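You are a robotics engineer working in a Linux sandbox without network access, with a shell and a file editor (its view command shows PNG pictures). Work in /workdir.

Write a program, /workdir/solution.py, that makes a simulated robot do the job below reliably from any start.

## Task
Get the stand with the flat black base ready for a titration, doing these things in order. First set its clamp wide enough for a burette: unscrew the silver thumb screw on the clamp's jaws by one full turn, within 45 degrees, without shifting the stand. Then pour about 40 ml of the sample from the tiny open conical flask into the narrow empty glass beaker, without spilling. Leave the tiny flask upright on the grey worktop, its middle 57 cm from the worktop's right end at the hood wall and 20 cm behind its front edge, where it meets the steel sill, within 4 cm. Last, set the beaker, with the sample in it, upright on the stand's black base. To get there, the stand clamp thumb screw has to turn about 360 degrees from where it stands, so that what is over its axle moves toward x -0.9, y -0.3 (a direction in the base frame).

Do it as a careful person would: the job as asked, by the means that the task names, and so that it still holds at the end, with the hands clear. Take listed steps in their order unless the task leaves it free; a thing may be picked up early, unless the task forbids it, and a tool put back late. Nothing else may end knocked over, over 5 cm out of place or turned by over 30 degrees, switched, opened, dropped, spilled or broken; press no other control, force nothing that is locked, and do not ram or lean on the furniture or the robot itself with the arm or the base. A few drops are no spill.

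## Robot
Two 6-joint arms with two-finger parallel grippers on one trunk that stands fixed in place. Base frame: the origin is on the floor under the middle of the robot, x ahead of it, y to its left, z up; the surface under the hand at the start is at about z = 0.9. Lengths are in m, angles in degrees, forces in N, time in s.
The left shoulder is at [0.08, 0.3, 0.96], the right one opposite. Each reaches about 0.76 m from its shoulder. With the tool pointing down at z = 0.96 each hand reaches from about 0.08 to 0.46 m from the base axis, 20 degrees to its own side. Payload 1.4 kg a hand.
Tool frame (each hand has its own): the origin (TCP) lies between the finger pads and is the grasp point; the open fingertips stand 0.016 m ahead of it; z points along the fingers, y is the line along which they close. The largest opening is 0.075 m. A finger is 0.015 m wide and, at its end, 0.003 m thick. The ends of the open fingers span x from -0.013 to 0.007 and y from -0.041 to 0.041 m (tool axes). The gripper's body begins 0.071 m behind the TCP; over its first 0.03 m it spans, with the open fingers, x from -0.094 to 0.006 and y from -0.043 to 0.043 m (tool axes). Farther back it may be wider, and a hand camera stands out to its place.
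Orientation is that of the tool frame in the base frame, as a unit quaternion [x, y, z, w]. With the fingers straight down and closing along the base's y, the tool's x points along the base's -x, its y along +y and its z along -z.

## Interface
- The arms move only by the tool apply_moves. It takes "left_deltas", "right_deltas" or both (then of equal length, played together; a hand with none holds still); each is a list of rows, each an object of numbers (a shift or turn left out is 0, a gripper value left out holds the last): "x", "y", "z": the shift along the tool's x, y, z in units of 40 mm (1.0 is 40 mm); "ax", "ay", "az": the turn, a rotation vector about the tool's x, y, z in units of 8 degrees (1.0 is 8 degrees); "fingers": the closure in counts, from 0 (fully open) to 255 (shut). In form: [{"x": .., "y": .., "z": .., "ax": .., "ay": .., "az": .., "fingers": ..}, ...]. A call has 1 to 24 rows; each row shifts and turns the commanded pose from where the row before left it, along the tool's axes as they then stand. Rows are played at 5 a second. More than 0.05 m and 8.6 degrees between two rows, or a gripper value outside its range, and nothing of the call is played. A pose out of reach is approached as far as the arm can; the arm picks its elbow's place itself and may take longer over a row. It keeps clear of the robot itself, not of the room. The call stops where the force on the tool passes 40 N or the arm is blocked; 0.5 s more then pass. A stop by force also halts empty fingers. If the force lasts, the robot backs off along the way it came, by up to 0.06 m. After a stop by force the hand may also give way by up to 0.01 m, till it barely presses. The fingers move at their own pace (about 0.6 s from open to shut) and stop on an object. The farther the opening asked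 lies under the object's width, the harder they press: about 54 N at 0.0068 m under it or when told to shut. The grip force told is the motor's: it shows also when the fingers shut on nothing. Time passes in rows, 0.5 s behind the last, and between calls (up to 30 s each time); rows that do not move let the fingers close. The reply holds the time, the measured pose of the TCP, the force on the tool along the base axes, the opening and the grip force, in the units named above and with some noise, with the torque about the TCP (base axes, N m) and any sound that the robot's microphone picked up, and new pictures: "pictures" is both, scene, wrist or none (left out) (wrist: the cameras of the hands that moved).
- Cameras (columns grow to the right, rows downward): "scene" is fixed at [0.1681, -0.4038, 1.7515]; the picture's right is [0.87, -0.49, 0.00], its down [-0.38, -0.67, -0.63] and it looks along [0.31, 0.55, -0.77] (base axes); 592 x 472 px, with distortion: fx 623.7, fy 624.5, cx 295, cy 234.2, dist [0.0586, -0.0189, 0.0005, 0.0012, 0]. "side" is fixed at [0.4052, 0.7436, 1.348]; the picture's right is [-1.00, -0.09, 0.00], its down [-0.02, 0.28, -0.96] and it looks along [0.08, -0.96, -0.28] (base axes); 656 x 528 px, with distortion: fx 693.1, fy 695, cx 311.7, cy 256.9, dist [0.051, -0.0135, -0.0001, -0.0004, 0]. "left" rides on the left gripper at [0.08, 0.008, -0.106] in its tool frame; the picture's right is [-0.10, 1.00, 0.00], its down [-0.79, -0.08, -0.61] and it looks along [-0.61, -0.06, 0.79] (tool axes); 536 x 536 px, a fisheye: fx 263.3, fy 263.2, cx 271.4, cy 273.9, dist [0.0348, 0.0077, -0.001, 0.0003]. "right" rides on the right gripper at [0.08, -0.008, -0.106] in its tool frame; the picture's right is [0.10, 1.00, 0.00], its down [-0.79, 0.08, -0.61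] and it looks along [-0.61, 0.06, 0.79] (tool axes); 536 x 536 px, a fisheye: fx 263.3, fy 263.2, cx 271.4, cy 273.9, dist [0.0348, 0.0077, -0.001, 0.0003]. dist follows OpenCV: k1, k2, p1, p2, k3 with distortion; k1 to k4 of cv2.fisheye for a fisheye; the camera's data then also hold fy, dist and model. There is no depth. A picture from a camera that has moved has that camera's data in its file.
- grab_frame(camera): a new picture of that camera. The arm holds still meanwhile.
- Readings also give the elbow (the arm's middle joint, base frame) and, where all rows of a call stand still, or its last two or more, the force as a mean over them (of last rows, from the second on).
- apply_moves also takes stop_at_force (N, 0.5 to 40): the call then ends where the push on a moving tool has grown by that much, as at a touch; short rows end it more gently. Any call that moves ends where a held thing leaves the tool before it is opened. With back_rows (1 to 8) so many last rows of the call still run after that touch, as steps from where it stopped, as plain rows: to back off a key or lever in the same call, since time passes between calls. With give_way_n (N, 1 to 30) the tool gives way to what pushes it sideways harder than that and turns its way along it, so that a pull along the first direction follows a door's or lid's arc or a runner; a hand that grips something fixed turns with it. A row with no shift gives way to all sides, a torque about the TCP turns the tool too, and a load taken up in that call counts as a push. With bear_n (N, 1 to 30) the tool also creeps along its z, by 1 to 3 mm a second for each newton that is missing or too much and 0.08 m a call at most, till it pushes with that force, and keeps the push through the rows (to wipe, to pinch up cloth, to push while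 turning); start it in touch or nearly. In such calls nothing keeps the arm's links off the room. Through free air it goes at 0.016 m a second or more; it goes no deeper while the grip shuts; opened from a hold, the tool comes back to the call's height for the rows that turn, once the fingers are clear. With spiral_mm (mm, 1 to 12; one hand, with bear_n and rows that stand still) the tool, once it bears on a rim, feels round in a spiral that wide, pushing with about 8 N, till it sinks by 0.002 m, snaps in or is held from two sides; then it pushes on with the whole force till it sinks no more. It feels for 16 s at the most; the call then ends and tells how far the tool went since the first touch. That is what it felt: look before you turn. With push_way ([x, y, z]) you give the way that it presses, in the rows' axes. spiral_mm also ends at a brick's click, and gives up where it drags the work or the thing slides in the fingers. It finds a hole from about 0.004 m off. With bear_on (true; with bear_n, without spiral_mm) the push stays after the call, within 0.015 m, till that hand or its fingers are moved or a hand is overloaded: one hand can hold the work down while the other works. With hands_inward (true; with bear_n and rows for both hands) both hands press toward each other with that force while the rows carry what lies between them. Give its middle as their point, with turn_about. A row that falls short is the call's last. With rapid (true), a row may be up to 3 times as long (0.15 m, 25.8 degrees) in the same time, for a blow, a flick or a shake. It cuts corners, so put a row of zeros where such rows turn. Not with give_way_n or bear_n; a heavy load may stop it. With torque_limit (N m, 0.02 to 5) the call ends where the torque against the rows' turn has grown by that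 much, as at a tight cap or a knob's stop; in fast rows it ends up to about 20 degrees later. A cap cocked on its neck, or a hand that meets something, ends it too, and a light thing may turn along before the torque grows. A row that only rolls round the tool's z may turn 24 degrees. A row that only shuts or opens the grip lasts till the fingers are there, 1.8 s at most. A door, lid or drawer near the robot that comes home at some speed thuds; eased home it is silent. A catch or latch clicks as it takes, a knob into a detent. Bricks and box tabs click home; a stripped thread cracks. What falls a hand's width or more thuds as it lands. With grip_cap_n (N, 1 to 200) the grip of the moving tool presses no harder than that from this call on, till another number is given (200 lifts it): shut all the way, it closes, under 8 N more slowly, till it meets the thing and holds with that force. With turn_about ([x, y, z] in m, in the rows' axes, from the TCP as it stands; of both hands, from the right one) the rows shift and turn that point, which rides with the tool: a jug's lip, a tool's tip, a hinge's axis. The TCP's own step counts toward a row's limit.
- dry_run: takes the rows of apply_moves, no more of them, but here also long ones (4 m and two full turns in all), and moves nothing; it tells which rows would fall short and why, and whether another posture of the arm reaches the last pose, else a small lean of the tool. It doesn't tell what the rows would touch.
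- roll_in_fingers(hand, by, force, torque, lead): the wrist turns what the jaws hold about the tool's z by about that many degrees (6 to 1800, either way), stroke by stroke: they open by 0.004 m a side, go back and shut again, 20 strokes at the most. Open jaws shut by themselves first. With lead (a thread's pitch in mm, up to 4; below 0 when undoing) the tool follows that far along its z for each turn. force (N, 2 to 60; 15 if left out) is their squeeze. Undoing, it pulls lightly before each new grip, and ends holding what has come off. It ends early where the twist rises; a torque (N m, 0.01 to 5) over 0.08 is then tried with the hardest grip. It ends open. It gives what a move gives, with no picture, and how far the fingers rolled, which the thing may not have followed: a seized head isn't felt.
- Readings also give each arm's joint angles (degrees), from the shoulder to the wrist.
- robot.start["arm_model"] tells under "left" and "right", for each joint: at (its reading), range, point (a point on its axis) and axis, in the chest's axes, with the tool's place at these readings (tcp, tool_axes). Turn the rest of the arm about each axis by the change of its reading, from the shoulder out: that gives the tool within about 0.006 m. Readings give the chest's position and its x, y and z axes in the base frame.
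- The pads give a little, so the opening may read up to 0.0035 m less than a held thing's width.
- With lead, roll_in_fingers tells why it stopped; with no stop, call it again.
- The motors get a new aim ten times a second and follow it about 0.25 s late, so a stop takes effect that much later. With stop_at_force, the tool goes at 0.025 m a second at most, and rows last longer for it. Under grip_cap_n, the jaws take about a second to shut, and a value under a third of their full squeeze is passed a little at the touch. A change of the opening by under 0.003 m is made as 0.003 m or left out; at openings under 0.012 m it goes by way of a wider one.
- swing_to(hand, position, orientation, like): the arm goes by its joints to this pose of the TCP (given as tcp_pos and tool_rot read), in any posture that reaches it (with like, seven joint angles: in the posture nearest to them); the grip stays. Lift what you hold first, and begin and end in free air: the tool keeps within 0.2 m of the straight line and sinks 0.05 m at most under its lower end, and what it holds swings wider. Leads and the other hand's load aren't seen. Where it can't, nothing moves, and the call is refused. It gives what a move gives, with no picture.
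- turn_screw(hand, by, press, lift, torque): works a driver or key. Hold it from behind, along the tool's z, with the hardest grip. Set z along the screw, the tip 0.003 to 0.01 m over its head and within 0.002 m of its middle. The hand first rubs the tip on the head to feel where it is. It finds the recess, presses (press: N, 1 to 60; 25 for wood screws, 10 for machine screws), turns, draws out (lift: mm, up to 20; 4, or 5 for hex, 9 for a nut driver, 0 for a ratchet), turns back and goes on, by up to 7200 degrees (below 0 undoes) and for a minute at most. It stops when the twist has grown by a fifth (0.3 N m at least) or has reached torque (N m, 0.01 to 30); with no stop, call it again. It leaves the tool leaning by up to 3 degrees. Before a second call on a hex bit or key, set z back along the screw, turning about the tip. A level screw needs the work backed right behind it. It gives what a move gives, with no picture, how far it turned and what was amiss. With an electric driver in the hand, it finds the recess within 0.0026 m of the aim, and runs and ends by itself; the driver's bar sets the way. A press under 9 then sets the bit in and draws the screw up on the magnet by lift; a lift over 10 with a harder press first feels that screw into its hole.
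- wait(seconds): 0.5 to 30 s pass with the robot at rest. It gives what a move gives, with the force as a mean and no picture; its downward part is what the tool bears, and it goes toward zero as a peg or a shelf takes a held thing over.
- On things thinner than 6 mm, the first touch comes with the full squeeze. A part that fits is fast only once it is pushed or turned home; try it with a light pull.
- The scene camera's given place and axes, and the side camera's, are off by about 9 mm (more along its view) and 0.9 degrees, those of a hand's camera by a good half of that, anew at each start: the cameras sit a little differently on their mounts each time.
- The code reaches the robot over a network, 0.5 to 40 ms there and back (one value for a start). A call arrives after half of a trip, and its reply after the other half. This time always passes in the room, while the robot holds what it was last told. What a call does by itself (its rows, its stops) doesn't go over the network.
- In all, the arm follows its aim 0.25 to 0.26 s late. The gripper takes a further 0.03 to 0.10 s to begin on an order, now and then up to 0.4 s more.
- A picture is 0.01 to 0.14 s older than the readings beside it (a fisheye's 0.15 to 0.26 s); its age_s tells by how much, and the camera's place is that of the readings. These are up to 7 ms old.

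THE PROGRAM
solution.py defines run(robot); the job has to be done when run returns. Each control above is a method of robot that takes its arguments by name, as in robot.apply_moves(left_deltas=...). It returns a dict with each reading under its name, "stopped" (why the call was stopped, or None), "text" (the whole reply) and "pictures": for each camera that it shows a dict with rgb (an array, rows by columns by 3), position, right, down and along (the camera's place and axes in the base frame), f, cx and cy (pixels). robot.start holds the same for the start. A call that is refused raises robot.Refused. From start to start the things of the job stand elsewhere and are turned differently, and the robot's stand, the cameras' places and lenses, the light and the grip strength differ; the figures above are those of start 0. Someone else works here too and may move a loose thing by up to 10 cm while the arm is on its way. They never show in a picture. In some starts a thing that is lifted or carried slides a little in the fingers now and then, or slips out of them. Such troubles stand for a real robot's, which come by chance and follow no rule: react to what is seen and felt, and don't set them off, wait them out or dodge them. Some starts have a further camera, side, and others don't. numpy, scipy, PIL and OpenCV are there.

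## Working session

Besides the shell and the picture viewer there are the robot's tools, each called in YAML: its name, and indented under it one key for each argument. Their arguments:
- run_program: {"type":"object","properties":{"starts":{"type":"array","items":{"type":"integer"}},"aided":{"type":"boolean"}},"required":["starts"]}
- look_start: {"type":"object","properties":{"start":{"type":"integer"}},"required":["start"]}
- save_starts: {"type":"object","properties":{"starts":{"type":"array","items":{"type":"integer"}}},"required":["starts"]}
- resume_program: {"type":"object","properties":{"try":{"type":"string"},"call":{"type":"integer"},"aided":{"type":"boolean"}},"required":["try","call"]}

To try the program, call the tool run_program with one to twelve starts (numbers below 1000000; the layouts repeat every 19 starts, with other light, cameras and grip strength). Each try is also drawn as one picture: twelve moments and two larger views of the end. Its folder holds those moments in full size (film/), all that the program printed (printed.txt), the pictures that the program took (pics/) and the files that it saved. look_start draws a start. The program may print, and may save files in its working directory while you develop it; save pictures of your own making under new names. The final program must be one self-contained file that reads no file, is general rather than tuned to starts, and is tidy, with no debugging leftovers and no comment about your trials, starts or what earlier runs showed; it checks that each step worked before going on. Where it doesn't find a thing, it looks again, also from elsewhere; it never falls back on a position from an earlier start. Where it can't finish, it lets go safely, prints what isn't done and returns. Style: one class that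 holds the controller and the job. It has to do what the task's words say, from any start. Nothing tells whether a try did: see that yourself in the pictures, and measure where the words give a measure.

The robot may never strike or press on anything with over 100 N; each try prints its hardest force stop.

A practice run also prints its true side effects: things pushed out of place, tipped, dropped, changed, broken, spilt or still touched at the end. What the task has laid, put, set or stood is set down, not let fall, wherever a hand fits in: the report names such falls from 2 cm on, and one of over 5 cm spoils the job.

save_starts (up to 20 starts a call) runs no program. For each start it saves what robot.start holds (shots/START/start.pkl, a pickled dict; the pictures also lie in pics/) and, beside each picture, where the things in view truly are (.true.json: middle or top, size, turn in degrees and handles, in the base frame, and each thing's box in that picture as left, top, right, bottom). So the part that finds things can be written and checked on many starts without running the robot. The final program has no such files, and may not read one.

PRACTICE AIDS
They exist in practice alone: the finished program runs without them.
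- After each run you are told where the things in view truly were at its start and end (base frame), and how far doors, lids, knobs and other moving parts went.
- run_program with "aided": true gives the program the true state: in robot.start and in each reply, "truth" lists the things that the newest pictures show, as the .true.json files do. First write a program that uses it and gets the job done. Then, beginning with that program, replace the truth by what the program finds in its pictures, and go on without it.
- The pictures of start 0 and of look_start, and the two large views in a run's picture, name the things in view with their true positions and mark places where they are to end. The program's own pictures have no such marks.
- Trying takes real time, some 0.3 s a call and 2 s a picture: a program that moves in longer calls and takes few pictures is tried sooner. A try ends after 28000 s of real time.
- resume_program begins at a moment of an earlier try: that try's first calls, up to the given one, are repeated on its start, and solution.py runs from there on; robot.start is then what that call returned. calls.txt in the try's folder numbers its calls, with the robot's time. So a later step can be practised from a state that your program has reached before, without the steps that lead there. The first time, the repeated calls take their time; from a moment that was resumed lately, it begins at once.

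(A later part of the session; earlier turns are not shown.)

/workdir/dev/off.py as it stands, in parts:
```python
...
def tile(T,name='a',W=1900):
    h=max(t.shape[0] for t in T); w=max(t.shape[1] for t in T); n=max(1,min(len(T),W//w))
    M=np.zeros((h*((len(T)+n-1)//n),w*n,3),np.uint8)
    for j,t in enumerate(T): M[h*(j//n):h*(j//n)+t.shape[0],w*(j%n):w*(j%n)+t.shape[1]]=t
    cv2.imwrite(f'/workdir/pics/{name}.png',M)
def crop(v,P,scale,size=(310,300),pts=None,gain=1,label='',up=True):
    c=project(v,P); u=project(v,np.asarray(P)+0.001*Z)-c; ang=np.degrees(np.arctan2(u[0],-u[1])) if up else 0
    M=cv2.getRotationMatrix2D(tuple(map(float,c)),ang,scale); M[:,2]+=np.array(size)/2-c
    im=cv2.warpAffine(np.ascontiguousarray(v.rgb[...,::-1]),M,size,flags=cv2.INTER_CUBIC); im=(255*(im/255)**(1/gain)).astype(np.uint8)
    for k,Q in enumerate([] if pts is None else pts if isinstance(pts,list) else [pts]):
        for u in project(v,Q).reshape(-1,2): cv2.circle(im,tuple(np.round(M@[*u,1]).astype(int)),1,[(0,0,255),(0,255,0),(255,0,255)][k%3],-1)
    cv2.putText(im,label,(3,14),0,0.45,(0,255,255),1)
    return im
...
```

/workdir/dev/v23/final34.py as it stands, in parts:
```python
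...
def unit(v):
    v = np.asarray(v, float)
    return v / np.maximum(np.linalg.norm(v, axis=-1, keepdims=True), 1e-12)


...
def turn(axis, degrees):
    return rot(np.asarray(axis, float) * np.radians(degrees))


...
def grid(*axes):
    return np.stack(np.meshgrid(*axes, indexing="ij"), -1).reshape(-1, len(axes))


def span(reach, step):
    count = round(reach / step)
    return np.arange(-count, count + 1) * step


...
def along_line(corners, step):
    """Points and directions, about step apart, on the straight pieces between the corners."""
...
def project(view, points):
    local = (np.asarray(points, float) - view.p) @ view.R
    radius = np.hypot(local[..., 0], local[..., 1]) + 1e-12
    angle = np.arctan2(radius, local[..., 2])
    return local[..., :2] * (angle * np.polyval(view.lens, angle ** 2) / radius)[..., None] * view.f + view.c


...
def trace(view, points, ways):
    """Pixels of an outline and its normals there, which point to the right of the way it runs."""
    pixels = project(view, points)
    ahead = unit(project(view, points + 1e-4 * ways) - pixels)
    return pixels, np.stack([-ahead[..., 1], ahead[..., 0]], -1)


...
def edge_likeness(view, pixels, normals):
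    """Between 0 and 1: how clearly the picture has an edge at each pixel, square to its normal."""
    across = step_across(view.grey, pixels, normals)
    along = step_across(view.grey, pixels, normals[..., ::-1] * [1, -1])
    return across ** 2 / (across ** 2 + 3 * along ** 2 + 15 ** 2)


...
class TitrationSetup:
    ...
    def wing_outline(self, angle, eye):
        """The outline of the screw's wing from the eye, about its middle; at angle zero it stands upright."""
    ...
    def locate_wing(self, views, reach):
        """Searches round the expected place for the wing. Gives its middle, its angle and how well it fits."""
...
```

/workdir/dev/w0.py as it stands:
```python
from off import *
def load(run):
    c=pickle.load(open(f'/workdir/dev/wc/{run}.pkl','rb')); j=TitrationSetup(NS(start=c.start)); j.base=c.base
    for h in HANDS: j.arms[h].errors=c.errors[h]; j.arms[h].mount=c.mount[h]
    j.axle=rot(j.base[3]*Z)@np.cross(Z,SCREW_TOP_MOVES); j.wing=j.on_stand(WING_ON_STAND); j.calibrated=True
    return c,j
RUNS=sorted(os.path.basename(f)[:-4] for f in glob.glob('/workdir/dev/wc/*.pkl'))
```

View /workdir/pics/a.png

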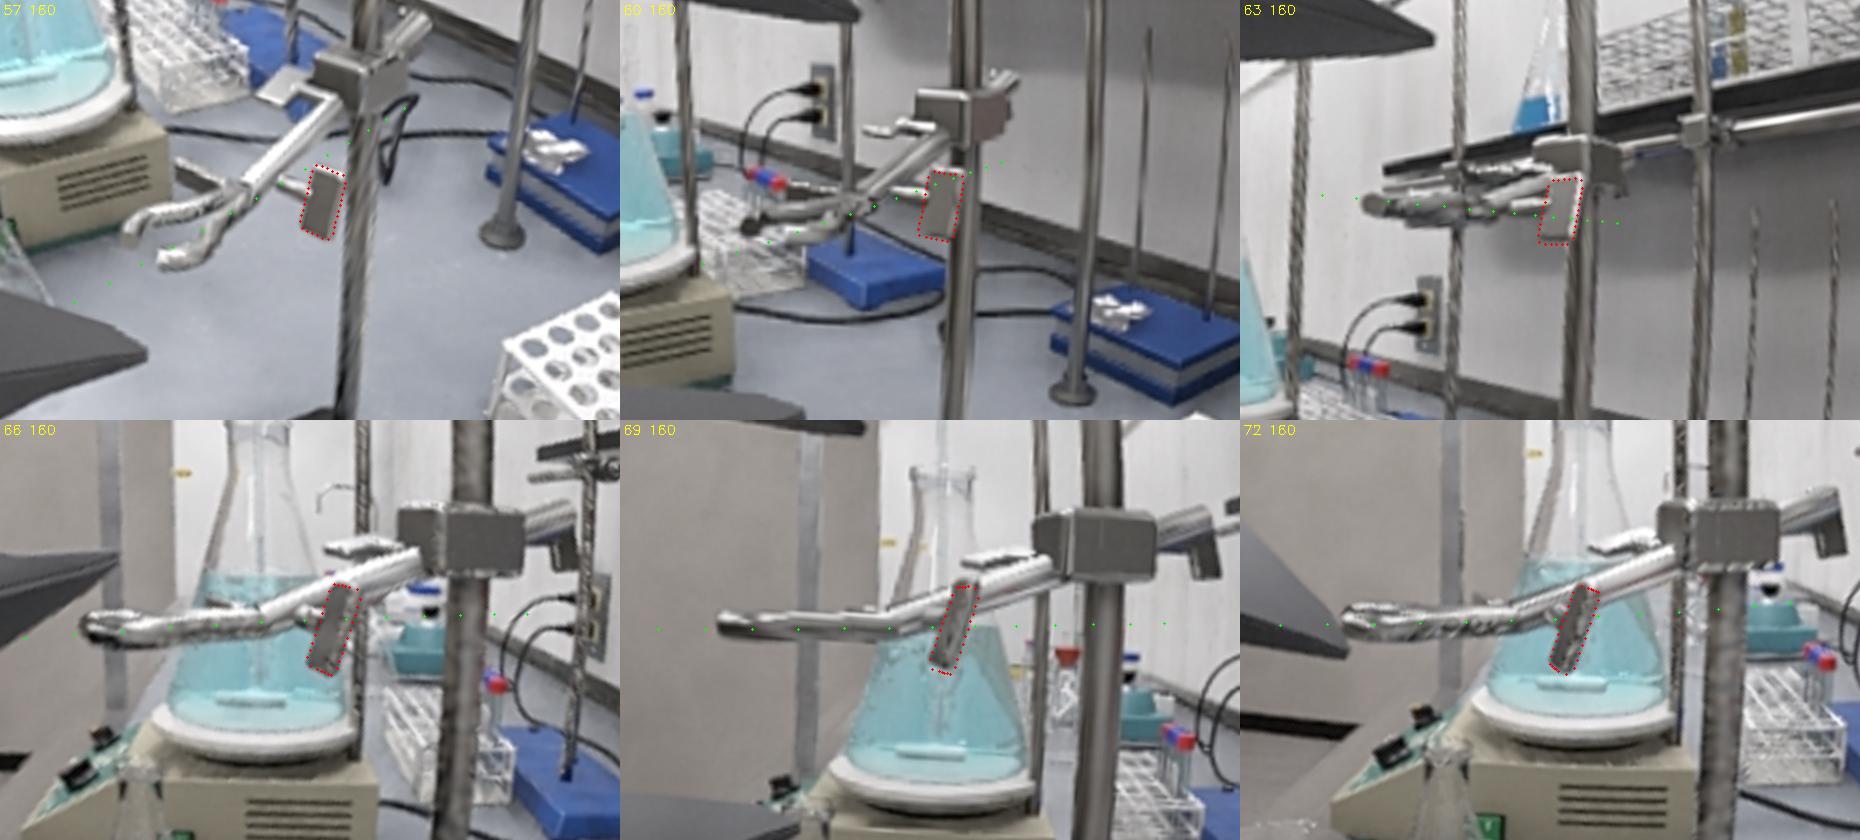

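```bash
cd /workdir/dev; export OMP_NUM_THREADS=1; cat > t93.py <<'EOF'
from w0 import *
c,j=load('033_start239'); V=c.groups[0]; m,a,s=j.locate_wing(V,0.008); j.wing=m
t=np.cross(j.axle,Z); A=np.column_stack([t,j.axle,Z])
def unc(k,xy):
    v=V[k]; P=j.wing+0.005*t; cc=project(v,P); u=project(v,P+0.001*Z)-cc; ang=np.degrees(np.arctan2(u[0],-u[1]))
    M=cv2.getRotationMatrix2D(tuple(map(float,cc)),ang,3); M[:,2]+=np.array([620,420])/2-cc
    return cv2.invertAffineTransform(M)@[xy[0]-620*(k%3),xy[1]-420*(k//3),1]
def tri(name,picks):
    f=optimize.least_squares(lambda P:np.concatenate([project(V[k],j.wing+A@P)-unc(k,xy) for k,xy in picks.items()]),np.zeros(3))
    print(name,(f.x*1000).round(1),np.abs(f.fun).max().round(1))
tri('edge top',{0:(360,78),1:(965,97),2:(1588,140),3:(443,507),4:(1065,510),5:(1688,503)})
tri('edge bot',{0:(360,118),1:(965,147),2:(1588,185),3:(443,575),4:(1065,580),5:(1688,573)})
tri('right top',{0:(405,57),1:(1008,88),2:(1622,146),3:(522,512),4:(1156,513),5:(1778,503)})
tri('right bot',{0:(405,92),1:(1008,132),2:(1622,185),3:(522,573),4:(1156,573),5:(1778,567)})
tri('left top',{0:(317,60),1:(917,92),2:(1537,142),3:(399,508),4:(1034,517),5:(1657,505)})
tri('arm at boss',{0:(335,103),1:(935,135),3:(420,560),4:(1048,568),5:(1672,553)})
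tri('pivot',{0:(240,190),1:(860,200),2:(1470,208),3:(265,615),4:(890,617),5:(1517,615)})
tri('jaw tip near',{0:(160,262),1:(785,238),3:(85,630),4:(720,625),5:(1345,618)})
tri('jaw tip far',{0:(128,240),1:(745,228),2:(1365,205),3:(85,630),4:(720,625),5:(1345,618)})
tri('arm end',{0:(425,15),1:(1015,75),3:(572,510),4:(1207,515),5:(1838,500)})
EOF
python3 t93.py
```

```text
edge top [-30.   -9.3  24.8] 2.4
edge bot [-30.5 -10.1   9.9] 1.2
right top [-52.5  -8.3  24.7] 3.1
right bot [-53.   -8.9  10.8] 1.6
left top [-29.7 -26.9  25.1] 1.4
arm at boss [-30.8 -20.6  12.8] 1.5
pivot [  7.6 -22.5   0.6] 2.5
jaw tip near [ 47.1 -11.9   1.1] 1.8
jaw tip far [ 46.3 -26.3  -0.1] 0.9
arm end [-77.1 -18.9  26.2] 1.7
```

```bash
cd /workdir/dev; export OMP_NUM_THREADS=1; cat > w1.py <<'EOF'
from w0 import *
def box_outline(middle,axes,half,eye,step):
    points,ways=[],[]
    for along in range(3):
        i,k=(along+1)%3,(along+2)%3; count=max(1,round(2*half[along]/step))
        for signs in grid([1,-1],[1,-1]):
            faces=axes[:,[i,k]]*signs
            if ((eye-middle)@faces).prod()<0:
                offsets=0.9*half[along]*((2*np.arange(count)+1)/count-1)
                points.append(middle+faces@half[[i,k]]+np.outer(offsets,axes[:,along])); ways.append(np.tile(axes[:,along],(count,1)))
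    return np.vstack(points),np.vstack(ways)
def bar_outline(ends,radius,eye,step):
    points,ways=along_line(ends,step); aside=radius*unit(np.cross(ways,eye-points))
    return np.vstack([points+aside,points-aside]),np.vstack([ways,ways])
P0=dict(boss=[-41.5,-18,17.7,11.5,9,7.2,0],arm=[-28,-20.7,12,5,-22.4,1.4,3.3],jaw=[12,-22,0.6,44,-18,0.6,2.4],rod=[-41,-18,-41,-18,4.2])
def part(name,q,eye):
    q=np.array(q)/1000
    if name=='boss': return box_outline(q[:3],turn(Z,q[6]*1000),q[3:6],eye,0.003)
    if name=='rod':
        a=bar_outline(np.array([[q[0],q[1],-0.04],[q[0],q[1],0.006]]),q[4],eye,0.004); b=bar_outline(np.array([[q[2],q[3],0.03],[q[2],q[3],0.055]]),q[4],eye,0.004)
        return np.vstack([a[0],b[0]]),np.vstack([a[1],b[1]])
    return bar_outline(q[:6].reshape(2,3),q[6],eye,0.003)
def frame(j): return np.column_stack([np.cross(j.axle,Z),j.axle,Z])
def outline(j,P,v,names=None):
    A=frame(j); eye=(v.p-j.wing)@A; L=[part(n,P[n],eye) for n in names or P]
    return j.wing+np.vstack([l[0] for l in L])@A.T,np.vstack([l[1] for l in L])@A.T
def smap(v,pts,ways,reach,step=0.5):
    o=span(reach,step); pix,nor=trace(v,pts,ways); return edge_likeness(v,pix+grid(o,o)[:,None],nor).mean(1).reshape(len(o),-1),o
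def best(S,o): i=np.unravel_index(S.argmax(),S.shape); return o[list(i)],S.max()
EOF
cat > t94.py <<'EOF'
from w1 import *
seen=set(); D=[]
for run in RUNS:
    st=run.split('_')[1]
    if st in seen: continue
    seen.add(st); c,j=load(run); c.groups=c.groups[:1]; D.append((run,j,c.groups[0]))
P={k:list(v) for k,v in P0.items()}; ang=[162]
def full(j,v):
    a=outline(j,P,v); w=j.wing_outline(ang[0],v.p); return np.vstack([a[0],j.wing+w[0]]),np.vstack([a[1],w[1]])
def align(reach,step):
    for run,j,V in D:
        for v in V:
            S,o=smap(v,*full(j,v),reach,step); sh,s=best(S,o); v.c=v.c+sh; v.sh=getattr(v,'sh',0)+sh; v.s=s
align(14,1); align(1,0.25)
def score(name,q):
    tot=0
    for run,j,V in D:
        for v in V:
            if name=='wing': w=j.wing_outline(q[0],v.p); pts,ways=j.wing+w[0]+frame(j)@np.array(q[1:])/1000,w[1]
            else: pts,ways=outline(j,{name:q},v)
            tot+=edge_likeness(v,*trace(v,pts,ways)).mean()
    return tot/len(D)/6
for it in range(3):
    for name in list(P)+['wing']:
        q=np.array(P[name] if name!='wing' else [ang[0],0,0,0],float); s0=s=score(name,q)
        for st in (1.0,0.4) if it==0 else (0.4,0.15):
            for i in range(len(q)):
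                if name=='arm' and i in (0,3) or name=='jaw' and i in (0,3): continue
                for sg in (1,-1):
                    while True:
                        r=q.copy(); r[i]+=sg*st; s2=score(name,r)
                        if s2>s: q,s=r,s2
                        else: break
        print(name,q.round(1),round(s0,3),round(s,3),flush=True)
        if name=='wing':
            ang[0]=q[0]
            for k,idx in dict(boss=[[0,1,2]],arm=[[0,1,2],[3,4,5]],jaw=[[0,1,2],[3,4,5]],rod=[[0,1],[2,3]]).items():
                for ii in idx:
                    for n,i in enumerate(ii): P[k][i]-=q[1+n]
        else: P[name]=list(q)
    align(2,0.25)
pickle.dump(P,open('clamp.pkl','wb'))
T=[]
for run,j,V in D:
    C=[project(v,j.wing) for v in V]
    for v in V: v.c=v.c-v.sh
    f=optimize.least_squares(lambda p:np.concatenate([project(v,p)-c for v,c in zip(V,C)]),j.wing)
    print(run,((f.x-j.wing)@frame(j)*1000).round(1),f.fun.round(1),[round(float(v.s),2) for v in V])
    for v in V: v.c=v.c+v.sh
    if run[-3:] in('245','239','236'): T+=[crop(v,j.wing-0.008*frame(j)[:,0],2,(315,260),full(j,v)[0],1.3,f'{run} {v.call}') for v in V]
tile(T)
EOF
time python3 t94.py
```

```text
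boss [-39.9 -18.4  17.7  11.5  10.    7.2   5.4] 0.429 0.446
arm [-28.  -21.9  12.4   5.  -22.    1.8   0.9] 0.576 0.61
jaw [ 12.  -22.4   0.6  44.  -17.6   0.6   2.4] 0.535 0.537
rod [-41.4 -18.  -43.  -19.    4.2] 0.588 0.617
wing [160.4   0.    0.    0. ] 0.575 0.578
boss [-39.9 -18.4  17.7  11.4  10.    7.2   5.7] 0.465 0.466
arm [-28.  -21.6  12.4   5.  -22.    1.8   1. ] 0.702 0.704
jaw [ 12.  -22.4   0.6  44.  -17.8   0.6   2.4] 0.539 0.539
rod [-41.6 -18.  -43.  -19.    4.2] 0.641 0.642
wing [159.8   0.2   0.    0.2] 0.576 0.584
boss [-40.  -18.4  17.6  11.4  10.    7.2   5.7] 0.467 0.467
arm [-28.2 -21.5  12.2   4.8 -22.    1.6   1. ] 0.709 0.709
jaw [ 11.8 -22.4   0.4  43.8 -18.    0.4   2.4] 0.544 0.545
rod [-41.8 -18.  -43.2 -19.    4.2] 0.646 0.646
wing [159.8   0.2   0.    0.2] 0.592 0.6
029_start221 [-2.2 -0.7 -0.8] [-0.4 -0.9 -2.5  0.1  0.6  0.4  0.5  0.2  0.8  0.3  0.6  0.3] [0.53, 0.5, 0.51, 0.57, 0.61, 0.65]
029_start223 [-1.1 -1.1 -0.8] [ 0.3 -0.8 -2.  -0.9  1.   0.3 -2.  -0.5  0.9  0.4  0.6 -1.1] [0.58, 0.56, 0.61, 0.6, 0.65, 0.68]
029_start224 [1.8 0.3 0.8] [ 1.1  0.1 -1.  -0.2 -0.4  0.3 -0.3  0.6  0.3  0.3 -1.1 -0.8] [0.56, 0.59, 0.51, 0.63, 0.6, 0.61]
029_start225 [-1.5  1.  -0.1] [-2.2 -1.1 -0.7 -1.2  0.8 -0.  -2.9  2.3  1.4  2.4 -2.4 -3. ] [0.54, 0.56, 0.55, 0.6, 0.65, 0.63]
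030_start207 [ 0.   1.  -2.3] [-1.9 -1.3 -1.1 -0.5 -0.1  0.4 -1.4  0.8  1.3  0.6  0.4 -1.2] [0.55, 0.57, 0.52, 0.65, 0.63, 0.64]
030_start211 [1.2 1.3 0.1] [-0.2  0.6 -0.6 -1.1  1.4 -0.6 -2.  -0.1  1.3 -0.4 -0.   0.2] [0.54, 0.55, 0.55, 0.65, 0.62, 0.7]
030_start219 [-1.8 -1.3 -2.3] [-1.  -1.8 -1.1 -0.3  0.6  0.6 -1.9 -0.1  1.   0.2  0.9 -0.8] [0.54, 0.55, 0.56, 0.6, 0.57, 0.62]
030_start220 [ 1.8 -1.2  1.6] [-0.5 -1.3 -0.6 -0.1  2.1  0.9 -0.6 -0.6 -0.   1.7 -0.7 -0.4] [0.51, 0.55, 0.5, 0.62, 0.57, 0.59]
031_start229 [ 0.7 -0.7 -0.1] [ 0.1 -0.6 -1.2 -0.2 -1.   0.3 -0.7  0.3  0.9 -0.5  0.5 -0.6] [0.57, 0.64, 0.55, 0.68, 0.61, 0.63]
031_start230 [1.8 1.8 1.5] [-0.4  0.8 -0.6 -0.2  1.7 -0.9 -0.2 -0.9  0.1  1.6  0.1 -0.6] [0.56, 0.63, 0.56, 0.62, 0.6, 0.62]
031_start231 [ 1.5  0.9 -0.7] [ 1.2  0.5 -1.4 -0.5  1.6  0.4 -0.1 -0.5 -1.   0.7 -0.  -0.8] [0.52, 0.55, 0.52, 0.64, 0.62, 0.66]
031_start232 [-0.4 -0.2 -1.5] [ 0.3 -0.7 -1.8 -0.6  2.2  0.8 -0.6 -0.5 -0.  -0.9  1.2  1.2] [0.57, 0.56, 0.54, 0.62, 0.62, 0.66]
032_start233 [-3.   0.1 -3.3] [ 0.   0.1 -0.3 -0.3 -0.8  0.2 -0.6  0.7 -0.7 -1.2  1.1 -0.8] [0.56, 0.52, 0.54, 0.63, 0.65, 0.67]
032_start234 [ 0.9  1.2 -2. ] [-0.1 -0.3 -1.4 -0.   1.5 -0.1 -0.  -0.2  0.7  0.3 -0.1  0.8] [0.52, 0.51, 0.54, 0.6, 0.6, 0.62]
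033_start235 [1.2 0.3 0. ] [ 0.2  0.1 -1.1 -0.3 -0.7  0.4 -0.  -0.9 -0.1 -0.3  1.9 -0.8] [0.57, 0.59, 0.57, 0.62, 0.62, 0.64]
033_start236 [-2.3  0.2 -2.8] [-0.4 -0.8 -0.7 -0.2  2.   0.3 -1.2 -0.4  0.6  0.6 -0.4  0. ] [0.55, 0.55, 0.53, 0.65, 0.66, 0.66]
033_start237 [0.5 0.7 0.3] [ 0.9 -0.  -0.9 -0.6  1.6  0.1 -1.4  0.8  0.8 -0.3 -1.7  0.3] [0.56, 0.54, 0.53, 0.64, 0.63, 0.65]
033_start238 [-2.6 -1.3 -0.5] [-2.6 -1.6 -1.1 -1.1  0.9  0.9 -2.3  0.4  1.4  1.9 -0.  -2.3] [0.56, 0.53, 0.53, 0.56, 0.67, 0.59]
033_start239 [1.2 0.2 0.5] [-1.1 -0.8 -0.7 -0.3  1.7  0.5 -1.2 -0.9  0.1  0.4  1.3 -0.4] [0.59, 0.58, 0.59, 0.61, 0.6, 0.6]
033_start240 [-2.4  1.  -1.7] [-1.1 -1.1 -2.2 -0.6  2.  -0.1 -2.4  2.3  0.4 -0.  -0.6 -1.3] [0.56, 0.58, 0.57, 0.49, 0.65, 0.63]
036_start245 [-2.9  1.5 -3.5] [-1.3 -1.3 -1.1 -0.5  1.2  0.5 -1.3  1.3  0.7  1.2 -1.1 -1. ] [0.52, 0.51, 0.5, 0.63, 0.61, 0.64]
real	0m26.439s
user	0m22.727s
sys	0m1.637s
```

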